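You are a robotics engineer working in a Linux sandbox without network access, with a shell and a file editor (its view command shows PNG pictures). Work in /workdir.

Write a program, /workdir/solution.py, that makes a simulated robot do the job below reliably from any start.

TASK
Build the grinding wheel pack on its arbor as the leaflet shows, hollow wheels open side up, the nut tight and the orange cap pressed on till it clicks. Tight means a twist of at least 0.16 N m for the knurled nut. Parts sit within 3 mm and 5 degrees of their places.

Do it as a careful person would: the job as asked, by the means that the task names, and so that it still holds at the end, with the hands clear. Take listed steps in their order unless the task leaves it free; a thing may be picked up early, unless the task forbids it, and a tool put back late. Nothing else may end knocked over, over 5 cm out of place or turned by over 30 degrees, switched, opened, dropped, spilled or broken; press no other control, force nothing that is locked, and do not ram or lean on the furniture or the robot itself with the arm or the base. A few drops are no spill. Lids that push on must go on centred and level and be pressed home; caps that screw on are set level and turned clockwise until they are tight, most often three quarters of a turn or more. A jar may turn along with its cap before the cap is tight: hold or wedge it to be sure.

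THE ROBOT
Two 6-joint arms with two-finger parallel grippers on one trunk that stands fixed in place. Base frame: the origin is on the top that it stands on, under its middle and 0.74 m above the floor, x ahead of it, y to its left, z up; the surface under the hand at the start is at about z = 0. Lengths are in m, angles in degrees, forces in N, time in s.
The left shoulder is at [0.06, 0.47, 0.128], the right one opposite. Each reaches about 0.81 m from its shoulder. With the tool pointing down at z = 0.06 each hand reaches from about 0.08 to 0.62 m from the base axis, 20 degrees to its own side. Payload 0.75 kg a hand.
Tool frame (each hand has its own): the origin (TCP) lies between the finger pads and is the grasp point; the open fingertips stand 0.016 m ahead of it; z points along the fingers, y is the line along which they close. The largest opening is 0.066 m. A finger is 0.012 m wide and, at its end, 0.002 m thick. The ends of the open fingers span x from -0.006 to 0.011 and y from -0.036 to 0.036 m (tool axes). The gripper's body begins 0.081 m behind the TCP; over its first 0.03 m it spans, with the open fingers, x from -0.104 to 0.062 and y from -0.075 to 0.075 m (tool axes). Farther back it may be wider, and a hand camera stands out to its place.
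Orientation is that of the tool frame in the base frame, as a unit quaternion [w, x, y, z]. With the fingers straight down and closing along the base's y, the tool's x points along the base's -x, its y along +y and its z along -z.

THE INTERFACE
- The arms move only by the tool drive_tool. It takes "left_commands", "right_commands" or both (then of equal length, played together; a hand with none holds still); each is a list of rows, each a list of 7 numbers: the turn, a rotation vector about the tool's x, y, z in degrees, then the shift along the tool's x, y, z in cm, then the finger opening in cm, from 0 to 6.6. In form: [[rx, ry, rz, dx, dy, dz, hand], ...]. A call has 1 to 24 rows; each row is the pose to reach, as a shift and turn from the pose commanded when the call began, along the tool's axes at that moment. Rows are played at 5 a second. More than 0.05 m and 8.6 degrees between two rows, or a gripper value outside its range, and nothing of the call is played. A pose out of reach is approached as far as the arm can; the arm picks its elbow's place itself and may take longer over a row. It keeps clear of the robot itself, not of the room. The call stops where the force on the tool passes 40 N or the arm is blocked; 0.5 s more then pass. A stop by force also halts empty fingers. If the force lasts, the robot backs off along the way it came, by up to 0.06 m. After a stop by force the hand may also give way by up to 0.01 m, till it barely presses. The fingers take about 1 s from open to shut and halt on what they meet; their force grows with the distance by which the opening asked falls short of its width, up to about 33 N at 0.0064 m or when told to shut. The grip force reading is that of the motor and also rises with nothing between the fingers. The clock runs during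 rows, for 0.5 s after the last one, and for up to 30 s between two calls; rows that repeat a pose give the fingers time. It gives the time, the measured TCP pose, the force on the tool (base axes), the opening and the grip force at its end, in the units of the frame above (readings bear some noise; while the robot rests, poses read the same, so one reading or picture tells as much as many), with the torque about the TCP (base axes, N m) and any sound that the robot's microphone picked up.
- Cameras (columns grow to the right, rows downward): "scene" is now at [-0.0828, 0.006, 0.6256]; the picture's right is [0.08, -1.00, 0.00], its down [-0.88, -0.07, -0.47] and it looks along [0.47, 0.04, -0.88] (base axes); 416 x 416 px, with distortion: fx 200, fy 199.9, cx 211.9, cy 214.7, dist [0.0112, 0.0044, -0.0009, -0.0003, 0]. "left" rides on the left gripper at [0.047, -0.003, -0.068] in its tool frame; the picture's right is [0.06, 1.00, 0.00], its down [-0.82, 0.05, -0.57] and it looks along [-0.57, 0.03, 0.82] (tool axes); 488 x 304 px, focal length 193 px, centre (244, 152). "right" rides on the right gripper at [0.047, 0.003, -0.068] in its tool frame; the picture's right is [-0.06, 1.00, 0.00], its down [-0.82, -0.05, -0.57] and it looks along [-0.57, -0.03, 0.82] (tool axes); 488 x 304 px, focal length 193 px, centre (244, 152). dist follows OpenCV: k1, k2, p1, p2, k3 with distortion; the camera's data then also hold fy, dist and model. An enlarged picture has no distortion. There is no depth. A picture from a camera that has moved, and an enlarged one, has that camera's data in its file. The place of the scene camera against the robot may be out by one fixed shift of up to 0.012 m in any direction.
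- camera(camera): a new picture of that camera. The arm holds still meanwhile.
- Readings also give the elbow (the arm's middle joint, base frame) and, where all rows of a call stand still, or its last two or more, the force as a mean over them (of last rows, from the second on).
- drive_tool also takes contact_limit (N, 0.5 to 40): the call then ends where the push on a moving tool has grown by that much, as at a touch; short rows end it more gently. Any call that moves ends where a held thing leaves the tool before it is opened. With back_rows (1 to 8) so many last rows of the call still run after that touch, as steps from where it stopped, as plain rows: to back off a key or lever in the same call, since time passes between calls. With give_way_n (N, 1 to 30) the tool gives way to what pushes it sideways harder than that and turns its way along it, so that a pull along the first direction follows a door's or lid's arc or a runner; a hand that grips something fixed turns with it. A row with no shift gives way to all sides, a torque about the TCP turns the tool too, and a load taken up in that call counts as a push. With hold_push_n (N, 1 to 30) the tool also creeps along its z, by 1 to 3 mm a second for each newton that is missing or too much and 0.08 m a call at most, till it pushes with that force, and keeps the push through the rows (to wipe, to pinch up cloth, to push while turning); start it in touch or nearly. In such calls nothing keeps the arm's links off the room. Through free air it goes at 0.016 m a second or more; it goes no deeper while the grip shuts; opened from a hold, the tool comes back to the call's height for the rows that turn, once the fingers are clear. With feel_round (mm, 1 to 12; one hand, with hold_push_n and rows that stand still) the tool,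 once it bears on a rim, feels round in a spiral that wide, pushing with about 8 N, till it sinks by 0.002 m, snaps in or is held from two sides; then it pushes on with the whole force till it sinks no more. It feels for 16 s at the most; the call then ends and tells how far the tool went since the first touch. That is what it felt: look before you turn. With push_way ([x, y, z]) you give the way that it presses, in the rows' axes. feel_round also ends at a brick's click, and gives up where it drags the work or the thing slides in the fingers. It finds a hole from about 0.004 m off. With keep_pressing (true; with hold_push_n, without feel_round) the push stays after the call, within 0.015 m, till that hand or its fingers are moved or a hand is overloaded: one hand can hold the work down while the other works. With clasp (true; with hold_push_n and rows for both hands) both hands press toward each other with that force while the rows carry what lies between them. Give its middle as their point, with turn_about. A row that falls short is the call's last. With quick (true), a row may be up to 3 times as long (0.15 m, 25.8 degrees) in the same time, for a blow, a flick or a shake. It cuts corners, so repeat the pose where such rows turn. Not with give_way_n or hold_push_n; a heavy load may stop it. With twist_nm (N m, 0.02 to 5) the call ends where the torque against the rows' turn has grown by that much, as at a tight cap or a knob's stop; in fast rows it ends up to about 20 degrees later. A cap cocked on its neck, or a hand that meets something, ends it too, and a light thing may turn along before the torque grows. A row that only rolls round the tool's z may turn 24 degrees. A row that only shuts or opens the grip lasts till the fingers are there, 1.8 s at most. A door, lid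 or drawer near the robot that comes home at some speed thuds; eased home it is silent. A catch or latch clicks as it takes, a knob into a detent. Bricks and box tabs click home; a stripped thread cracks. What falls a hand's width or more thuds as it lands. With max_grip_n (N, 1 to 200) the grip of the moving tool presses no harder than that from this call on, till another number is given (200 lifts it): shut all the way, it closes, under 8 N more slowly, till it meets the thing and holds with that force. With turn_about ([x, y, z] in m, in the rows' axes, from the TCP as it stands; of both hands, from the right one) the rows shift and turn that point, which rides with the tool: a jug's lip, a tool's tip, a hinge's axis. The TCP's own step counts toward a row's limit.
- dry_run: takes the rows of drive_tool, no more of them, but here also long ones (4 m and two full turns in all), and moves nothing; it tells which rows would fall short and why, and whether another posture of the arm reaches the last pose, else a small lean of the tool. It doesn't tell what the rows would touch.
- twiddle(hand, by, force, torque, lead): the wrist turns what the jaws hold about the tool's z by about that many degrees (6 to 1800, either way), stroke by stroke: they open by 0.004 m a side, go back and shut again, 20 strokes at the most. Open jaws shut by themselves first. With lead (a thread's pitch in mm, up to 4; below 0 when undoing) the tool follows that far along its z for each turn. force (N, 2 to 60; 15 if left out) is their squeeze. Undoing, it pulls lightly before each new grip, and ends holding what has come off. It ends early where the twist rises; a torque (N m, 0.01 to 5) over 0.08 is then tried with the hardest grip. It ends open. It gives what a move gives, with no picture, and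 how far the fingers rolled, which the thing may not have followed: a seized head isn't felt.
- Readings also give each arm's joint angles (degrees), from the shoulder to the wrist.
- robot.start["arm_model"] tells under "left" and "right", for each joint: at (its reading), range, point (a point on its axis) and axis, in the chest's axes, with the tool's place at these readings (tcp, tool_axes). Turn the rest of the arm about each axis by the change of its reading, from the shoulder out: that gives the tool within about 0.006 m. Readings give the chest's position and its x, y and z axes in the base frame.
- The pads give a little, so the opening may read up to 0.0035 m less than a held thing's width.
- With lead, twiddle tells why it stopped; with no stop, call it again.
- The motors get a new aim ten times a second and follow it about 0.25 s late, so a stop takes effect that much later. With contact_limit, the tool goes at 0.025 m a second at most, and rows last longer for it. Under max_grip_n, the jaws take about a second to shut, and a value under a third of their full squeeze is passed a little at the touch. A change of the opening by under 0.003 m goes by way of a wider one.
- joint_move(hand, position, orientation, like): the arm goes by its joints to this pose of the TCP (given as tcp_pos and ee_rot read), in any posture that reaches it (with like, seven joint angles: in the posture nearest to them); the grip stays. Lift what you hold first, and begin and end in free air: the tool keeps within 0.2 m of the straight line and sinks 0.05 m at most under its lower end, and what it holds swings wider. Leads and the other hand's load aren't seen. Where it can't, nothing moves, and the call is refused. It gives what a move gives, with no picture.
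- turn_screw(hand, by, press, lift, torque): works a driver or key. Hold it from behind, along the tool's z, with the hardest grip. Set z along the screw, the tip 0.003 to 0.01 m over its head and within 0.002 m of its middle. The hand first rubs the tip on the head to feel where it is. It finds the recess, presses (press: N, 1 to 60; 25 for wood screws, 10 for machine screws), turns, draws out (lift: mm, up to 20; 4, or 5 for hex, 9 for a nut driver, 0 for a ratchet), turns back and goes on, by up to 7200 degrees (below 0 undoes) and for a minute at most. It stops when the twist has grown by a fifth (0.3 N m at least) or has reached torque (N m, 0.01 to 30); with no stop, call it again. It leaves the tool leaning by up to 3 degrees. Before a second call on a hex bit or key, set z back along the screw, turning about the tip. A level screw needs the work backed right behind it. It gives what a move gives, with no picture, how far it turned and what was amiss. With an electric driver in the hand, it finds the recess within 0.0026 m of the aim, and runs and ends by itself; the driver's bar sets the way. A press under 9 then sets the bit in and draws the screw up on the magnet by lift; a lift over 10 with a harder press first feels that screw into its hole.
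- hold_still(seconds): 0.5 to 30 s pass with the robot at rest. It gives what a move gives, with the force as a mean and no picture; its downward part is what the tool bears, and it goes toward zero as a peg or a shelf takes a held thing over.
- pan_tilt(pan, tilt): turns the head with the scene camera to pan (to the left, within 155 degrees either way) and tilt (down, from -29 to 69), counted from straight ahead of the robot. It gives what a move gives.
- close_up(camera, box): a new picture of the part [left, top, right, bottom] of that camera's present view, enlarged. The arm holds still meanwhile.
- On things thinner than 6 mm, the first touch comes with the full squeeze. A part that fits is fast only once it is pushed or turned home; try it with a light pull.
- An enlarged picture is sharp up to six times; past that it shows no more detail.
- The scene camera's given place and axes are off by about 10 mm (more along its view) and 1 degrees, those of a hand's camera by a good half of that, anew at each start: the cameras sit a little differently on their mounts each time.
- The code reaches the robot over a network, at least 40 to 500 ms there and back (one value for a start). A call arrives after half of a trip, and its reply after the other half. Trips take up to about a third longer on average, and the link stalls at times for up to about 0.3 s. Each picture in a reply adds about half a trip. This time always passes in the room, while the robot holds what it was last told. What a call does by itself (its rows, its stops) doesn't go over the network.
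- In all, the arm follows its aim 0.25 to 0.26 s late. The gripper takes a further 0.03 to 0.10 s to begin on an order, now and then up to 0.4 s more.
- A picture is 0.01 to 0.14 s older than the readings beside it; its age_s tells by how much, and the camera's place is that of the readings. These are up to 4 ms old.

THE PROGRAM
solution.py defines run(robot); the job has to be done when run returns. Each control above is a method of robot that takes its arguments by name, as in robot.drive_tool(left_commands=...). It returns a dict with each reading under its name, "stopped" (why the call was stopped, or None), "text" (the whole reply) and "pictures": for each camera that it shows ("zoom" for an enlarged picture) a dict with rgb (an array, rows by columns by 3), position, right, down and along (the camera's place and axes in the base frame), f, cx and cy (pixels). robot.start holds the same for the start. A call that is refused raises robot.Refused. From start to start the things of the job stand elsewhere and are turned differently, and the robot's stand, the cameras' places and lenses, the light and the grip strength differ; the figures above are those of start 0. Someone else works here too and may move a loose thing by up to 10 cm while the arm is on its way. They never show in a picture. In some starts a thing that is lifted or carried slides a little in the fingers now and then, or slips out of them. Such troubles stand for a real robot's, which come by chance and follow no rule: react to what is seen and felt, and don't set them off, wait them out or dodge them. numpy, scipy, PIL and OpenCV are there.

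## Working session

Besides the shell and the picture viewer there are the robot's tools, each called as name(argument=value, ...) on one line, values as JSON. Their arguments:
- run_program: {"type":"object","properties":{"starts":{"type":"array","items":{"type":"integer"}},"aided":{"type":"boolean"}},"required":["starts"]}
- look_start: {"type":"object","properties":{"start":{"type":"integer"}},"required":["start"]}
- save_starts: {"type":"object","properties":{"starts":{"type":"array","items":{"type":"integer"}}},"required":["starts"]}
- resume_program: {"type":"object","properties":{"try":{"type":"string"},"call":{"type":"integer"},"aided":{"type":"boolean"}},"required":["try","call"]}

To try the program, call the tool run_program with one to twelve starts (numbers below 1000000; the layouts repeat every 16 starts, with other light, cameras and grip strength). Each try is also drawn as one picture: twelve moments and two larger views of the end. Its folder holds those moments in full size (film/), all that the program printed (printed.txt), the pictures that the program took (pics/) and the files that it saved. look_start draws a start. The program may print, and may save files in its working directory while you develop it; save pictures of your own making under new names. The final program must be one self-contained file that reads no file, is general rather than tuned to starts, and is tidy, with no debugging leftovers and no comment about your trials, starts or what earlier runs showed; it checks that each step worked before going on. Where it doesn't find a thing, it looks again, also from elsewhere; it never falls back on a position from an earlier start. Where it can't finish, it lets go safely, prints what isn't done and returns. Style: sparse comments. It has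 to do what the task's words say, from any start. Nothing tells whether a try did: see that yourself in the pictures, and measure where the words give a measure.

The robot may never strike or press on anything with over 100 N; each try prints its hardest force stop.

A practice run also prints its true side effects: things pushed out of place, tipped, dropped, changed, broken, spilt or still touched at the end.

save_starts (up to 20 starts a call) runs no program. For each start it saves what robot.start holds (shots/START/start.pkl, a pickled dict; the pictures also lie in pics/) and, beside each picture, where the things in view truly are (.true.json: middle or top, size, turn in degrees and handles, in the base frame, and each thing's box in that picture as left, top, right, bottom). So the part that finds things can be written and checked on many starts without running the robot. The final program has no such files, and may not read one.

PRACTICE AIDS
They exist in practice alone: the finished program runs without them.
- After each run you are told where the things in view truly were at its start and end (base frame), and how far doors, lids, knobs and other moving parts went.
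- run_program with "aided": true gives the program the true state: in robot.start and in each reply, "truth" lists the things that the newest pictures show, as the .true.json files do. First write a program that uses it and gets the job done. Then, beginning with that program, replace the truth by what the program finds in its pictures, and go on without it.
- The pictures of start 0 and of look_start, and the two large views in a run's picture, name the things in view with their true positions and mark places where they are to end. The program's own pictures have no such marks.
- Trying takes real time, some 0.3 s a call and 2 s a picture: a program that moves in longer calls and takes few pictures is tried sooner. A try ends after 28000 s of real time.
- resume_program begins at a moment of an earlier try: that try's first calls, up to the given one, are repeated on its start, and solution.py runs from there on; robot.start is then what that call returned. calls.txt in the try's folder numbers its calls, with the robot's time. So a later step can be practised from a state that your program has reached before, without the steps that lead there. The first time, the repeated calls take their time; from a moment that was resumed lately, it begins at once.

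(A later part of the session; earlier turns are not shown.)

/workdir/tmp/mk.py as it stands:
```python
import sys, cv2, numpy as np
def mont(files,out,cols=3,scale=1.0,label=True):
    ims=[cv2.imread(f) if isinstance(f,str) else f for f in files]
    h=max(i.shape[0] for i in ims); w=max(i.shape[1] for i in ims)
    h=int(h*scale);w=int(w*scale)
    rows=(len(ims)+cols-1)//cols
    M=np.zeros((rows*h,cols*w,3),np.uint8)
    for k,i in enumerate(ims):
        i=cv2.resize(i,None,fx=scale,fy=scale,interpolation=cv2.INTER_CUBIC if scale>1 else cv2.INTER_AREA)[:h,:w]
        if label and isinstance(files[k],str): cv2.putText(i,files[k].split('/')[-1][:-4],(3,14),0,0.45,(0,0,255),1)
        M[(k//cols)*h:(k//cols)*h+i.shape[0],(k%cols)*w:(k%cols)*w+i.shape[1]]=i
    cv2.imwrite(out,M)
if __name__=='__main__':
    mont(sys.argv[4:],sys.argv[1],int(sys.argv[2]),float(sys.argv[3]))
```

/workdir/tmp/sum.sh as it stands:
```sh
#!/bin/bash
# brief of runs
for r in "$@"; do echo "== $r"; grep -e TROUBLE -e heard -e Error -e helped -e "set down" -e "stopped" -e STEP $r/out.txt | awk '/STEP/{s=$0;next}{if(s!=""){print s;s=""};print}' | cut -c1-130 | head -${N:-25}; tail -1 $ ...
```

run_program(starts=[4,5,8,9,13,14])

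```text
start 4: the program ran to its end; ended at 602 s after 395 calls; force stops 0; side effects: none; picture: runs/024_start4/film.png
truly, at the start (base frame, m): back flange middle [0.242, -0.157, 0.023], turned -90.0 degrees; flat grinding wheel middle [0.075, 0.114, 0.023], turned -80.0 degrees; short spacer middle [0.127, 0.285, 0.023], turned -80.0 degrees; pointed grinding wheel middle [0.141, 0.206, 0.023], turned -80.0 degrees; long spacer middle [0.349, 0.193, 0.01], turned -56.0 degrees; dish grinding wheel middle [0.254, 0.343, 0.007], turned 63.0 degrees; short spacer middle [0.323, -0.237, 0.023], turned -90.0 degrees; cup grinding wheel middle [0.093, -0.16, 0.01], turned 166.0 degrees; clamp collar middle [0.062, 0.193, 0.023], turned -80.0 degrees; knurled nut middle [0.108, -0.24, 0.01], turned -173.0 degrees; thread cap middle [0.282, -0.318, 0.018], turned 168.0 degrees; peg board middle [0.283, -0.237, 0.012], turned -90.0 degrees; wheel pack leaflet middle [0.527, 0.014, 0.133], turned -84.0 degrees; peg board middle [0.101, 0.2, 0.012], turned -80.0 degrees
truly, at the end (base frame, m): back flange middle [0.217, -0.01, 0.049], turned -42.0 degrees; flat grinding wheel middle [0.217, -0.01, 0.058], turned 162.0 degrees; pointed grinding wheel middle [0.217, -0.01, 0.078], turned -81.0 degrees; long spacer middle [0.217, -0.01, 0.093], turned -81.0 degrees; dish grinding wheel middle [0.217, -0.01, 0.109], turned -91.0 degrees; short spacer middle [0.217, -0.01, 0.068], turned -160.0 degrees; cup grinding wheel middle [0.217, -0.01, 0.13], turned 151.0 degrees; clamp collar middle [0.217, -0.01, 0.133], turned -59.0 degrees; knurled nut middle [0.217, -0.01, 0.148], turned 140.0 degrees; thread cap middle [0.217, -0.01, 0.169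], turned -83.0 degrees; peg board middle [0.283, -0.237, 0.012], turned -90.0 degrees; shipping label middle [0.375, 0.755, 0.075], turned -90.0 degrees; label feeder middle [0.401, 0.755, 0.038], turned -90.0 degrees; peg board middle [0.101, 0.201, 0.012], turned -80.0 degrees; work shorts middle [0.09, -0.752, 0.032], its own corners (two of the hem, then the upper outer ends) [[0.045, -0.744, 0.001], [0.056, -0.857, 0.001], [0.165, -0.866, 0.006], [0.185, -0.745, 0.002]], the middle of its top edge [0.122, -0.827, 0.001], 19% lying open
done

start 5: the program ran to its end; ended at 976 s after 576 calls; force stops 0; side effects: none; picture: runs/024_start5/film.png
truly, at the start (base frame, m): back flange middle [0.286, -0.139, 0.023], turned -91.0 degrees; flat grinding wheel middle [0.233, 0.091, 0.023], turned -87.0 degrees; short spacer middle [0.305, 0.255, 0.023], turned -87.0 degrees; pointed grinding wheel middle [0.309, 0.175, 0.023], turned -87.0 degrees; long spacer middle [0.388, 0.273, 0.01], turned -12.0 degrees; dish grinding wheel middle [0.143, 0.279, 0.007], turned 86.0 degrees; short spacer middle [0.364, -0.221, 0.023], turned -91.0 degrees; cup grinding wheel middle [0.188, -0.359, 0.01], turned -168.0 degrees; clamp collar middle [0.229, 0.171, 0.023], turned -87.0 degrees; knurled nut middle [0.289, -0.052, 0.02], turned -39.0 degrees; thread cap middle [0.396, -0.039, 0.008], turned 177.0 degrees; peg board middle [0.269, 0.173, 0.012], turned -87.0 degrees; peg board middle [0.324, -0.22, 0.012], turned -91.0 degrees; work shorts middle [0.139, -0.752, 0.032], its own corners (two of the hem, then the upper outer ends) [[0.095, -0.744, 0.001], [0.105, -0.857, 0.001], [0.214, -0.866, 0.006], [0.235, -0.745, 0.002]], the middle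 of its top edge [0.172, -0.827, 0.001], 19% lying open
truly, at the end (base frame, m): back flange middle [0.267, -0.01, 0.049], turned -40.0 degrees; flat grinding wheel middle [0.267, -0.01, 0.058], turned -125.0 degrees; short spacer middle [0.305, 0.255, 0.023], turned -87.0 degrees; pointed grinding wheel middle [0.267, -0.01, 0.078], turned -97.0 degrees; long spacer middle [0.267, -0.01, 0.093], turned -47.0 degrees; dish grinding wheel middle [0.267, -0.01, 0.109], turned -46.0 degrees; short spacer middle [0.267, -0.01, 0.068], turned -69.0 degrees; cup grinding wheel middle [0.188, -0.359, 0.01], turned -168.0 degrees; clamp collar middle [0.229, 0.171, 0.023], turned -87.0 degrees; knurled nut middle [0.289, -0.052, 0.02], turned -39.0 degrees; thread cap middle [0.396, -0.039, 0.008], turned 177.0 degrees; peg board middle [0.269, 0.173, 0.012], turned -87.0 degrees; peg board middle [0.324, -0.22, 0.012], turned -91.0 degrees; work shorts middle [0.139, -0.752, 0.032], its own corners (two of the hem, then the upper outer ends) [[0.095, -0.744, 0.001], [0.105, -0.857, 0.001], [0.214, -0.866, 0.006], [0.235, -0.745, 0.002]], the middle of its top edge [0.172, -0.827, 0.001], 19% lying open; wheel pack leaflet middle [0.578, -0.092, 0.133], turned -89.0 degrees
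FAILED 6 Trouble("it isn't where it was seen")

start 8: the program ran to its end; ended at 820 s after 446 calls; force stops 0; side effects: none; picture: runs/024_start8/film.png
truly, at the start (base frame, m): back flange middle [0.039, -0.181, 0.023], turned -74.0 degrees; flat grinding wheel middle [0.078, 0.134, 0.023], turned -99.0 degrees; short spacer middle [0.182, 0.279, 0.023], turned -99.0 degrees; pointed grinding wheel middle [0.17, 0.2, 0.023], turned -99.0 degrees; long spacer middle [0.253, -0.133, 0.01], turned -80.0 degrees; dish grinding wheel middle [0.114, 0.325, 0.018], turned -116.0 degrees; short spacer middle [0.139, -0.235, 0.023], turned -74.0 degrees; cup grinding wheel middle [0.221, 0.024, 0.01], turned 45.0 degrees; clamp collar middle [0.091, 0.213, 0.023], turned -99.0 degrees; knurled nut middle [0.0, 0.152, 0.01], turned 83.0 degrees; thread cap middle [0.092, -0.088, 0.008], turned -6.0 degrees; wheel pack leaflet middle [0.438, 0.053, 0.133], turned -88.0 degrees; shipping label middle [0.275, 0.755, 0.075], turned -90.0 degrees; peg board middle [0.1, -0.246, 0.012], turned -74.0 degrees; label feeder middle [0.301, 0.755, 0.038], turned -90.0 degrees; peg board middle [0.13, 0.207, 0.012], turned -99.0 degrees
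truly, at the end (base frame, m): flat grinding wheel middle [0.117, -0.01, 0.058], turned -76.0 degrees; pointed grinding wheel middle [0.117, -0.01, 0.078], turned -145.0 degrees; dish grinding wheel middle [0.117, -0.01, 0.109], turned 3.0 degrees; cup grinding wheel middle [0.117, -0.01, 0.13], turned 79.0 degrees; clamp collar middle [0.117, -0.01, 0.133], turned -71.0 degrees; knurled nut middle [0.117, -0.01, 0.148], turned 83.0 degrees; thread cap middle [0.117, -0.01, 0.169], turned -35.0 degrees; shipping label middle [0.275, 0.755, 0.075], turned -90.0 degrees; label feeder middle [0.301, 0.755, 0.038], turned -90.0 degrees; peg board middle [0.1, -0.247, 0.012], turned -74.0 degrees; peg board middle [0.13, 0.207, 0.012], turned -99.0 degrees
done

start 9: the program ran to its end; ended at 622 s after 382 calls; force stops 0; side effects: none; picture: runs/024_start9/film.png
truly, at the start (base frame, m): back flange middle [0.105, -0.096, 0.023], turned -102.0 degrees; flat grinding wheel middle [0.201, 0.161, 0.023], turned -90.0 degrees; short spacer middle [0.282, 0.32, 0.023], turned -90.0 degrees; pointed grinding wheel middle [0.281, 0.24, 0.023], turned -90.0 degrees; long spacer middle [0.164, -0.015, 0.015], turned -175.0 degrees; dish grinding wheel middle [0.112, 0.223, 0.007], turned 5.0 degrees; short spacer middle [0.167, -0.191, 0.023], turned -102.0 degrees; cup grinding wheel middle [0.347, 0.007, 0.01], turned -157.0 degrees; clamp collar middle [0.201, 0.241, 0.023], turned -90.0 degrees; knurled nut middle [0.344, 0.076, 0.01], turned -163.0 degrees; thread cap middle [0.055, -0.299, 0.008], turned 58.0 degrees; peg board middle [0.241, 0.241, 0.012], turned -90.0 degrees; peg board middle [0.128, -0.183, 0.012], turned -102.0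 degrees; wheel pack leaflet middle [0.532, -0.033, 0.133], turned -85.0 degrees
truly, at the end (base frame, m): flat grinding wheel middle [0.217, 0.04, 0.058], turned -136.0 degrees; short spacer middle [0.217, 0.04, 0.068], turned -116.0 degrees; pointed grinding wheel middle [0.217, 0.04, 0.078], turned -155.0 degrees; dish grinding wheel middle [0.217, 0.04, 0.109], turned 21.0 degrees; cup grinding wheel middle [0.217, 0.04, 0.13], turned 180.0 degrees; clamp collar middle [0.217, 0.04, 0.133], turned -55.0 degrees; knurled nut middle [0.217, 0.04, 0.148], turned 172.0 degrees; thread cap middle [0.217, 0.04, 0.169], turned -98.0 degrees; peg board middle [0.241, 0.241, 0.012], turned -90.0 degrees; work shorts middle [0.089, -0.702, 0.032], its own corners (two of the hem, then the upper outer ends) [[0.045, -0.694, 0.001], [0.055, -0.807, 0.001], [0.164, -0.816, 0.006], [0.185, -0.695, 0.002]], the middle of its top edge [0.122, -0.777, 0.001], 19% lying open; peg board middle [0.128, -0.183, 0.012], turned -102.0 degrees; shipping label middle [0.375, 0.805, 0.075], turned -90.0 degrees; label feeder middle [0.401, 0.805, 0.038], turned -90.0 degrees
done

start 13: the program ran to its end; ended at 940 s after 535 calls; force stops 0; side effects: none; picture: runs/024_start13/film.png
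truly, at the start (base frame, m): back flange middle [0.204, -0.168, 0.023], turned -76.0 degrees; flat grinding wheel middle [0.226, 0.089, 0.023], turned -67.0 degrees; short spacer middle [0.238, 0.268, 0.023], turned -67.0 degrees; pointed grinding wheel middle [0.269, 0.194, 0.023], turned -67.0 degrees; long spacer middle [0.322, -0.109, 0.015], turned -128.0 degrees; dish grinding wheel middle [0.149, 0.277, 0.015], turned 90.0 degrees; short spacer middle [0.301, -0.227, 0.023], turned -76.0 degrees; cup grinding wheel middle [0.173, -0.313, 0.01], turned 136.0 degrees; clamp collar middle [0.195, 0.163, 0.023], turned -67.0 degrees; knurled nut middle [0.297, -0.047, 0.02], turned 107.0 degrees; thread cap middle [0.4, -0.225, 0.008], turned -39.0 degrees; peg board middle [0.262, -0.236, 0.012], turned -76.0 degrees; peg board middle [0.232, 0.179, 0.012], turned -67.0 degrees; wheel pack leaflet middle [0.591, -0.09, 0.133], turned -100.0 degrees
truly, at the end (base frame, m): flat grinding wheel middle [0.267, -0.01, 0.058], turned -112.0 degrees; short spacer middle [0.267, -0.01, 0.068], turned -78.0 degrees; pointed grinding wheel middle [0.267, -0.01, 0.078], turned 18.0 degrees; long spacer middle [0.267, -0.01, 0.093], turned -75.0 degrees; dish grinding wheel middle [0.267, -0.01, 0.109], turned -29.0 degrees; short spacer middle [0.267, -0.01, 0.115], turned 22.0 degrees; cup grinding wheel middle [0.267, -0.01, 0.13], turned -12.0 degrees; clamp collar middle [0.267, -0.01, 0.133], turned -36.0 degrees; knurled nut middle [0.267, -0.01, 0.148], turned 27.0 degrees; thread cap middle [0.267, -0.01, 0.169], turned -14.0 degrees; peg board middle [0.262, -0.236, 0.012], turned -76.0 degrees; peg board middle [0.232, 0.179, 0.012], turned -67.0 degrees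; work shorts middle [0.14, -0.752, 0.032], its own corners (two of the hem, then the upper outer ends) [[0.095, -0.744, 0.001], [0.106, -0.857, 0.001], [0.215, -0.866, 0.006], [0.235, -0.745, 0.002]], the middle of its top edge [0.172, -0.827, 0.001], 19% lying open; label feeder middle [0.451, 0.755, 0.038], turned -90.0 degrees
done

start 14: the program ran to its end; ended at 633 s after 452 calls; force stops 0; side effects: none; picture: runs/024_start14/film.png
truly, at the start (base frame, m): back flange middle [0.151, -0.134, 0.023], turned -107.0 degrees; flat grinding wheel middle [0.083, 0.098, 0.023], turned -94.0 degrees; short spacer middle [0.174, 0.252, 0.023], turned -94.0 degrees; pointed grinding wheel middle [0.168, 0.172, 0.023], turned -94.0 degrees; long spacer middle [0.062, 0.338, 0.01], turned 30.0 degrees; dish grinding wheel middle [0.174, 0.031, 0.014], turned 116.0 degrees; short spacer middle [0.204, -0.234, 0.023], turned -107.0 degrees; cup grinding wheel middle [0.236, -0.055, 0.01], turned -7.0 degrees; clamp collar middle [0.088, 0.178, 0.023], turned -94.0 degrees; knurled nut middle [0.106, -0.333, 0.016], turned 88.0 degrees; thread cap middle [0.025, -0.184, 0.008], turned -104.0 degrees; peg board middle [0.128, 0.175, 0.012], turned -94.0 degrees; peg board middle [0.166, -0.223, 0.012], turned -107.0 degrees; wheel pack leaflet middle [0.444, -0.047, 0.133], turned -89.0 degrees
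truly, at the end (base frame, m): flat grinding wheel middle [0.117, -0.01, 0.058], turned 150.0 degrees; pointed grinding wheel middle [0.117, -0.01, 0.078], turned -71.0 degrees; dish grinding wheel middle [0.117, -0.01, 0.109], turned 99.0 degrees; cup grinding wheel middle [0.117, -0.01, 0.13], turned -3.0 degrees; clamp collar middle [0.117, -0.01, 0.133], turned -46.0 degrees; knurled nut middle [0.117, -0.01, 0.148], turned 26.0 degrees; thread cap middle [0.117, -0.01, 0.169], turned -132.0 degrees; shipping label middle [0.275, 0.755, 0.075], turned -90.0 degrees; peg board middle [0.166, -0.223, 0.012], turned -107.0 degrees; label feeder middle [0.301, 0.755, 0.038], turned -90.0 degrees; peg board middle [0.128, 0.175, 0.012], turned -94.0 degrees; work shorts middle [-0.011, -0.752, 0.032], its own corners (two of the hem, then the upper outer ends) [[-0.055, -0.744, 0.001], [-0.045, -0.857, 0.001], [0.064, -0.866, 0.006], [0.085, -0.745, 0.002]], the middle of its top edge [0.022, -0.827, 0.001], 19% lying open
done
```

```bash
cd /workdir; tmp/sum.sh runs/024*
```

```text
== runs/024_start13
[36 50s] STEP 0 back flange
[39 72s] TROUBLE it isn't where it was seen
[59 100s] TROUBLE it isn't where it was seen
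[159 356s] TROUBLE it isn't to be seen
[512 906s] STEP 10 orange cap
[530 932s]    heard snap
[535 939s] saved
== runs/024_start14
[270 409s] STEP 9 knurled nut
[279 423s] TROUBLE it has gone from its place
[297 438s] TROUBLE it isn't where it was seen
[422 596s] STEP 10 orange cap
[447 626s]    heard snap
[452 633s] saved
== runs/024_start4
[371 562s] STEP 10 orange cap
[390 594s]    heard snap
[395 602s] saved
== runs/024_start5
[88 139s] STEP 2 short spacer
[90 150s] TROUBLE it isn't where it was seen
[108 175s] TROUBLE it isn't where it was seen
[225 348s] STEP 6 short spacer
[255 412s] TROUBLE it isn't where it was seen
[298 478s] TROUBLE it isn't where it was seen
[345 554s] TROUBLE it isn't where it was seen
[394 640s] TROUBLE it isn't where it was seen
[495 859s] TROUBLE it isn't to be seen
[513 884s] TROUBLE it isn't where it was seen
[531 907s] TROUBLE it isn't where it was seen
[576 976s] TROUBLE it isn't where it was seen
[576 976s] saved
== runs/024_start8
[369 692s] STEP 10 orange cap
[373 700s] TROUBLE it has gone from its place
[407 754s]   set down [ 240.4 -143.8   13.1] 100.84 [-2.6 -3.1  1.9]
[441 811s]    heard snap
[446 820s] saved
== runs/024_start9
[349 566s] STEP 10 orange cap
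[375 610s]    heard snap
[382 622s] saved
```

```bash
cd /workdir; for s in 5 13 14 8; do echo == $s; grep -B2 TROUBLE runs/024_start$s/out.txt | grep -v -e settle -e '^--' -e found | cut -c1-150 | head -24; done; grep -h leaflet runs/024_start{5,13,8}/out.txt | cut -c1-160 | sort -u -k3,5 | head
```

```text
== 5
[88 139s] STEP 2 short spacer
[90 150s]   inspect short spacer 0.47 rival 0.55 [-7.1 -3.6  3.8] 11.3
[90 150s] TROUBLE it isn't where it was seen
[108 175s]   inspect short spacer 0.5 rival 0.55 [-7.9 -3.3  4.7] 1.3
[108 175s] TROUBLE it isn't where it was seen
[251 398s]   grasp 10.96 left lean 33.67 37.5 [ 60.4  16.3 116.9  45.2  23.4 111.1]
[255 412s]   inspect short spacer 0.23 rival 0.04 [12.4 12.4  0.7] 70.53
[255 412s] TROUBLE it isn't where it was seen
[298 478s]   inspect short spacer 0.18 rival 0.05 [-23.2  -8.3   0.2] 67.46
[298 478s] TROUBLE it isn't where it was seen
[341 541s]   grasp 11.01 left lean 33.02 37.5 [ 60.8  16.2 116.7  42.9  23.6 113.7]
[345 554s]   inspect short spacer 0.28 rival 0.06 [ 7.6 13.7 -2.9] 81.36
[345 554s] TROUBLE it isn't where it was seen
[390 624s]   grasp 9.17 right lean 21.74 0.0 [105.8   9.  123.1   4.4  26.3 156.1]
[394 640s]   inspect short spacer 0.14 rival 0.03 [  6.8 -18.6   1.6] 87.55
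[394 640s] TROUBLE it isn't where it was seen
[495 859s] TROUBLE it isn't to be seen
[513 884s]   inspect short spacer 0.47 rival 0.53 [-7.1 -3.6  4.1] 11.4
[513 884s] TROUBLE it isn't where it was seen
[531 907s]   inspect short spacer 0.46 rival 0.55 [-7.  -3.5  3.9] 10.59
[531 907s] TROUBLE it isn't where it was seen
[572 963s]   grasp 10.72 left lean 33.56 37.5 [ 60.4  16.3 116.7  44.9  23.5 111.3]
[576 976s]   inspect short spacer 0.24 rival 0.05 [ 8.8 11.9 -1.6] 68.79
[576 976s] TROUBLE it isn't where it was seen
== 13
[36 50s]   grasp 7.08 right lean 7.34 7.5 [ 60.9   6.1 123.7   8.1  46.1 -60.8]
[39 72s]   inspect back flange 0.23 rival 0.07 [-4.   0.4  5. ] 1.85
[39 72s] TROUBLE it isn't where it was seen
[56 81s]   grasp 7.01 right lean 7.36 7.5 [ 61.2   5.9 124.    7.6  45.4 -55. ]
[59 100s]   inspect back flange 0.24 rival 0.07 [-3.7  0.6  4.8] 1.86
[59 100s] TROUBLE it isn't where it was seen
[159 356s] TROUBLE it isn't to be seen
== 14
[279 423s]   track 0.12 0.21 [-0.7 -0.8 -0.4] 1.15
[279 423s] TROUBLE it has gone from its place
[295 429s]   grasp 4.31 right lean 25.08 60.0 [ 72.2  -3.3 143.2  -1.   65.2  -1.5]
[297 438s]   inspect knurled nut 0.29 rival 0.15 [ 1.   0.2 -1.4] 34.57
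[297 438s] TROUBLE it isn't where it was seen
== 8
[371 698s]   grasp 41.39 right lean 37.5 142.5 [ 65.6  16.6 121.7  52.3  49.7  59.7]
[373 700s]   track 0.0 0.05 [-1.3  8.8  6.3] 0.0
[373 700s] TROUBLE it has gone from its place
[24 56s] leaflet [343.3  49.7  -0.8] 0.86 boards [array([127.8, 204. ,   0. ]), array([ 100.6, -244.9,    0. ])] 11
[548 912s] leaflet [486.1 -95.6   0.5] 0.85 boards [array([ 323.3, -220.2,    0. ]), array([269.6, 169.8,   0. ])] 11
[28 52s] leaflet [486.2 -95.5   0.5] 0.85 boards [array([ 323.3, -220.2,    0. ]), array([269.6, 169.9,   0. ])] 11
[94 156s] leaflet [486.2 -95.6   0.5] 0.85 boards [array([ 323.3, -220.1,    0. ]), array([269.6, 169.7,   0. ])] 11
[44 81s] leaflet [496.  -73.7   3.1] 0.89 boards [array([ 257.7, -232.2,    0. ]), array([229.4, 178.5,   0. ])] 11
[24 50s] leaflet [496.  -73.8   3.1] 0.88 boards [array([ 257.7, -232.2,    0. ]), array([229.5, 178.5,   0. ])] 11
```

```bash
cd /workdir; python3 tmp/mk.py tmp/m.png 3 0.5 runs/024_start5/dbg/0090* runs/024_start5/dbg/0255* runs/024_start5/dbg/0298* runs/024_start5/dbg/0394* runs/024_start13/dbg/0039* runs/024_start14/dbg/0279* runs/024_start14/dbg/0297* runs/024_start8/dbg/0371* runs/024_start8/dbg/0373*; sed -n '/STEP 0/,/STEP 1 /p' runs/024_start13/out.txt | grep -e found -e inspect -e track -e TROUBLE | grep -e flange -e collar -e track -e TROUBLE | cut -c1-120
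```

```text
[39 72s]   inspect back flange 0.23 rival 0.07 [-4.   0.4  5. ] 1.85
[39 72s] TROUBLE it isn't where it was seen
[56 81s]   found back flange 0.67 [ 206.5 -167.1   15.5] 0.28
[56 81s]   found clamp collar 0.65 [199.2 166.9  14.7] 0.28
[59 100s]   inspect back flange 0.24 rival 0.07 [-3.7  0.6  4.8] 1.86
[59 100s] TROUBLE it isn't where it was seen
[75 108s]   found clamp collar 0.65 [199.3 166.9  14.5] 0.41
[88 108s]   found clamp collar 0.65 [199.3 166.9  14.7] 0.33
[159 356s] TROUBLE it isn't to be seen
[175 364s]   found back flange 0.68 [ 206.4 -167.1   15.6] 0.26
[175 364s]   found clamp collar 0.66 [199.4 167.   14.4] 0.24
[177 381s]   inspect back flange 0.48 rival 0.11 [-4.   0.4  4.3] 2.15
[179 382s]   track 0.47 0.56 [ 0.8 -0.  -2.1] 0.21
[182 385s]   track 0.38 0.48 [-0.  -0.2  0.7] 0.07
```

View /workdir/tmp/m.png

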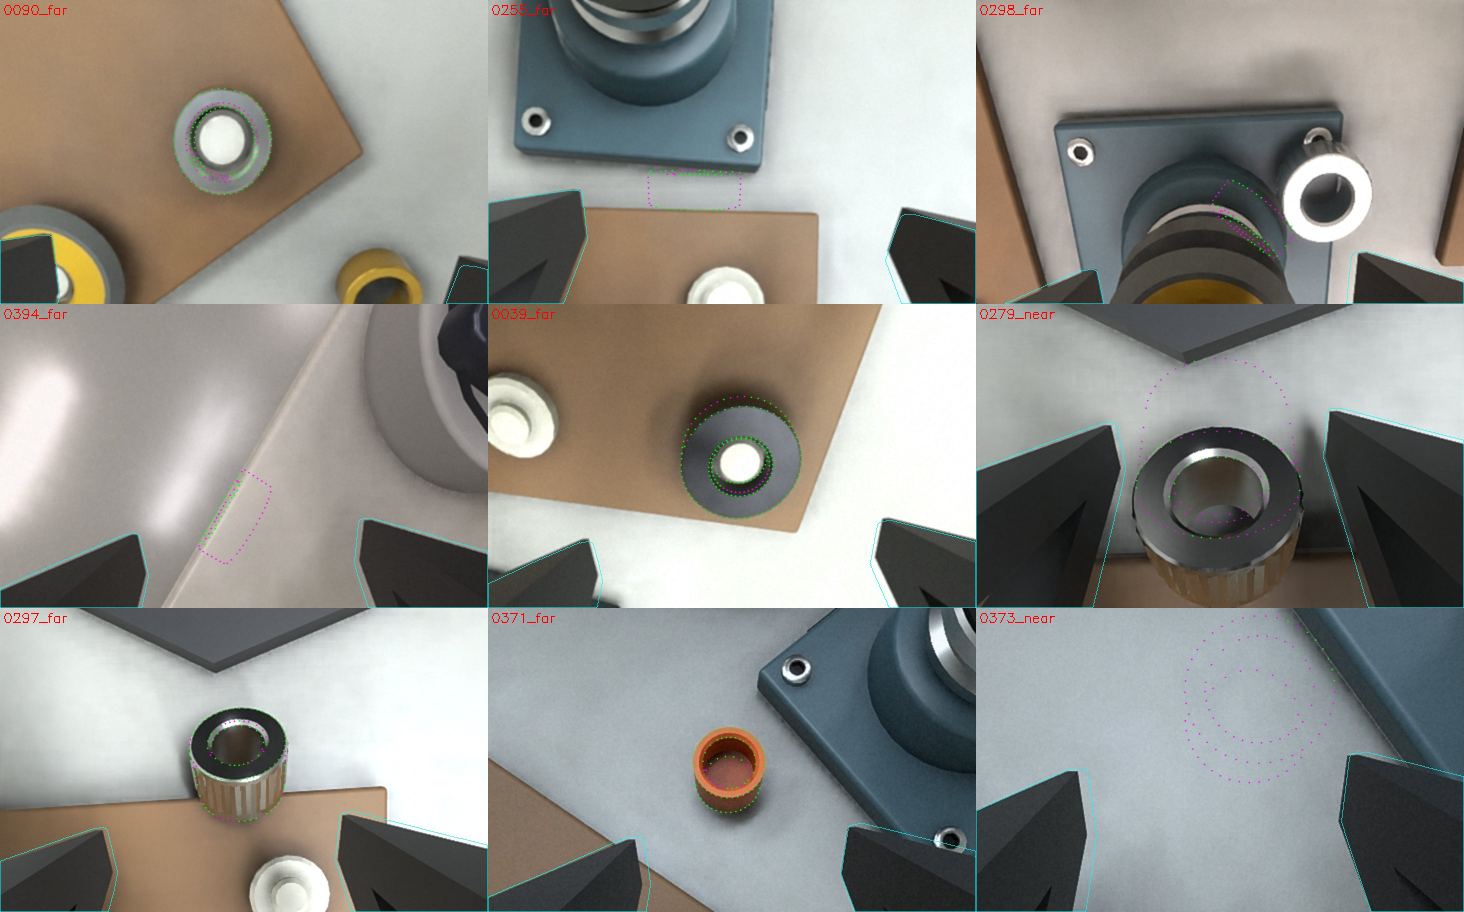

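```bash
cd /workdir; sed -n '/STEP 9/,/TROUBLE/p' runs/024_start14/out.txt | grep -v settle | cut -c1-130; grep "found knurled" runs/024_start14/out.txt; ls runs/024_start14/pics | head -6; ls runs/024_start14/pics | wc -l; cat runs/024_start14/pics/$(ls runs/024_start14/pics | grep json | sed -n 30p); cat tmp/t2.py; du -sh runs; df -h /workdir | tail -1
```

```text
[270 409s] STEP 9 knurled nut
[270 409s]   grasp 4.59 right lean 25.26 60.0 [ 72.2  -3.3 142.9  -0.9  65.6  -1.4]
[273 418s]   inspect knurled nut 0.36 rival 0.18 [ -2.6 -12.8  -3. ] 54.34
[273 418s]     rested [ 104.7 -346.1   11.4] 54.34 0.36
[273 418s]   grasp 3.27 right lean 31.84 22.5 [ 72.3   0.9 142.2  -1.4  68.7  -1.6]
[275 420s]   track 0.31 0.42 [0.4 1.2 1.9] 4.91
[279 423s]   track 0.12 0.21 [-0.7 -0.8 -0.4] 1.15
[279 423s] TROUBLE it has gone from its place
[36 46s]   found knurled nut 0.54 [ 107.3 -333.3   14.4] 34.74
[295 429s]   found knurled nut 0.54 [ 107.3 -333.7   13.9] 34.92
[313 443s]   found knurled nut 0.52 [ 107.5 -333.9   13.5] 34.97
000_left.json
000_left.png
000_right.json
000_right.png
000_scene.json
000_scene.png
274
{"position": [0.1203, -0.1678, 0.1402], "right": [-0.6535, 0.7555, -0.0465], "down": [0.6075, 0.5602, 0.5632], "along": [0.4516, 0.3398, -0.825], "f": 313.3, "cx": 242.4, "cy": 201.6, "age_s": 0.041}from ds import *
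from e_find import *
import time
np.set_printoptions(precision=0)
def masks(v,A,L):
    v.free[v.silhouette(L(LEAFLET.corners),3)]=0
    for r,z0,z1 in((32,10,26),(22,26,44),(10,44,168)):
        v.free[v.silhouette(A(np.vstack([circle(r,16)+Z*z for z in(z0,z1)])*MM),2)]=0
    for c,r,h in(((0,0,0),55,10),((60,470,0),110,20),((60,-470,0),110,20),((60,470,0),80,170),((60,-470,0),80,170),((-50,470,0),80,80),((-50,-470,0),80,80)):
        v.free[v.silhouette((np.vstack([circle(r,16)+Z*z for z in(0,h)])+c)*MM,2)]=0
    v.free[v.silhouette(np.vstack([circle(22,16),circle(22,16)+[-110,0,450]])*MM,2)]=0
ims=[]
def crop(V,r):
    s,part,P=r; v=max(V,key=lambda v:likeness(v,part,P)); im=draw(v,part.shape,P,sc=2); u=np.int32(v.project(P.p)*2); im=cv2.copyMakeBorder(im,60,60,60,60,0)[u[1]:u[1]+120,u[0]:u[0]+120].copy()
    cv2.putText(im,f'{s:.2f} {part.name[:5]}',(2,10),0,0.4,(0,0,255)); return im
for run in sorted(glob.glob('runs/01[12]_start*'))[int(sys.argv[1])::2]:
    t0=time.time(); sv=scene_view(run); L=find_leaflet(sv); A=Pose(*get(run,'arbor')); T=[t for t in get(run,'truth') if t['name'] in NAMES]
    V=[mkview(d) for d in get(run,'tiles')]
    for v in V: masks(v,A,L)
    res=find_parts(V,PACK); o=''; bad=''
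    for t in T:
        part=PACK[NAMES[t['name']]]; near=[r for r in res if r[1] is part and norm(r[2].p-t['centre'])<0.033]
        if not near: bad+=f" MISS {t['name']}"; continue
        b=near[0]; res=[r for r in res if r is not b]; tl=angle(b[2].z,Z); tl=tl if part.hollow else min(tl,180-tl)
        o+=f" {part.name[:4]} {b[0]:.2f}"+(f"(tilt {tl:.0f}/{t['tilt']})" if abs(tl-t['tilt'])>7 else '')
    print(run[5:],round(time.time()-t0),o,bad,' | false',*[f'{r[1].name[:5]} {r[0]:.2f} {r[2].p[:2]/MM}' for r in res[:3]],len(res))
994M	runs
/dev/vda        252G  2.6G   79G   4% /
```

```bash
cd /workdir && wc -l dev/*.py && cat solution.py && ls runs | tail -30
```

```text
   65 dev/a_geo.py
  248 dev/b_fit.py
   52 dev/base.py
  129 dev/c_models.py
  258 dev/d_arm.py
   52 dev/dbg.py
  139 dev/e_find.py
   87 dev/f_room.py
  188 dev/g_plan.py
  507 dev/h_job.py
   50 dev/tools.py
 1775 total
import sys; sys.path.insert(0,'/workdir/dev')
from h_job import *
from dbg import Logged, save_job
import traceback
def run(robot):
    job=Job(Logged(robot))
    try:
        job.set_up(); job.seek(PACK); job.build(); print('done')
    except Exception as e:
        note(traceback.format_exc()); print('FAILED',job.step,repr(e))
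    save_job(job)
011_start13
011_start15
012_start1
012_start10
012_start14
012_start2
012_start5
012_start6
012_start8
012_start9
013_start1
014_start1
015_start6
016_start6
017_start6
018_start6
019_start6
020_start6
021_start0
021_start1
021_start2
021_start3
022_start0
023_start0
024_start13
024_start14
024_start4
024_start5
024_start8
024_start9
```

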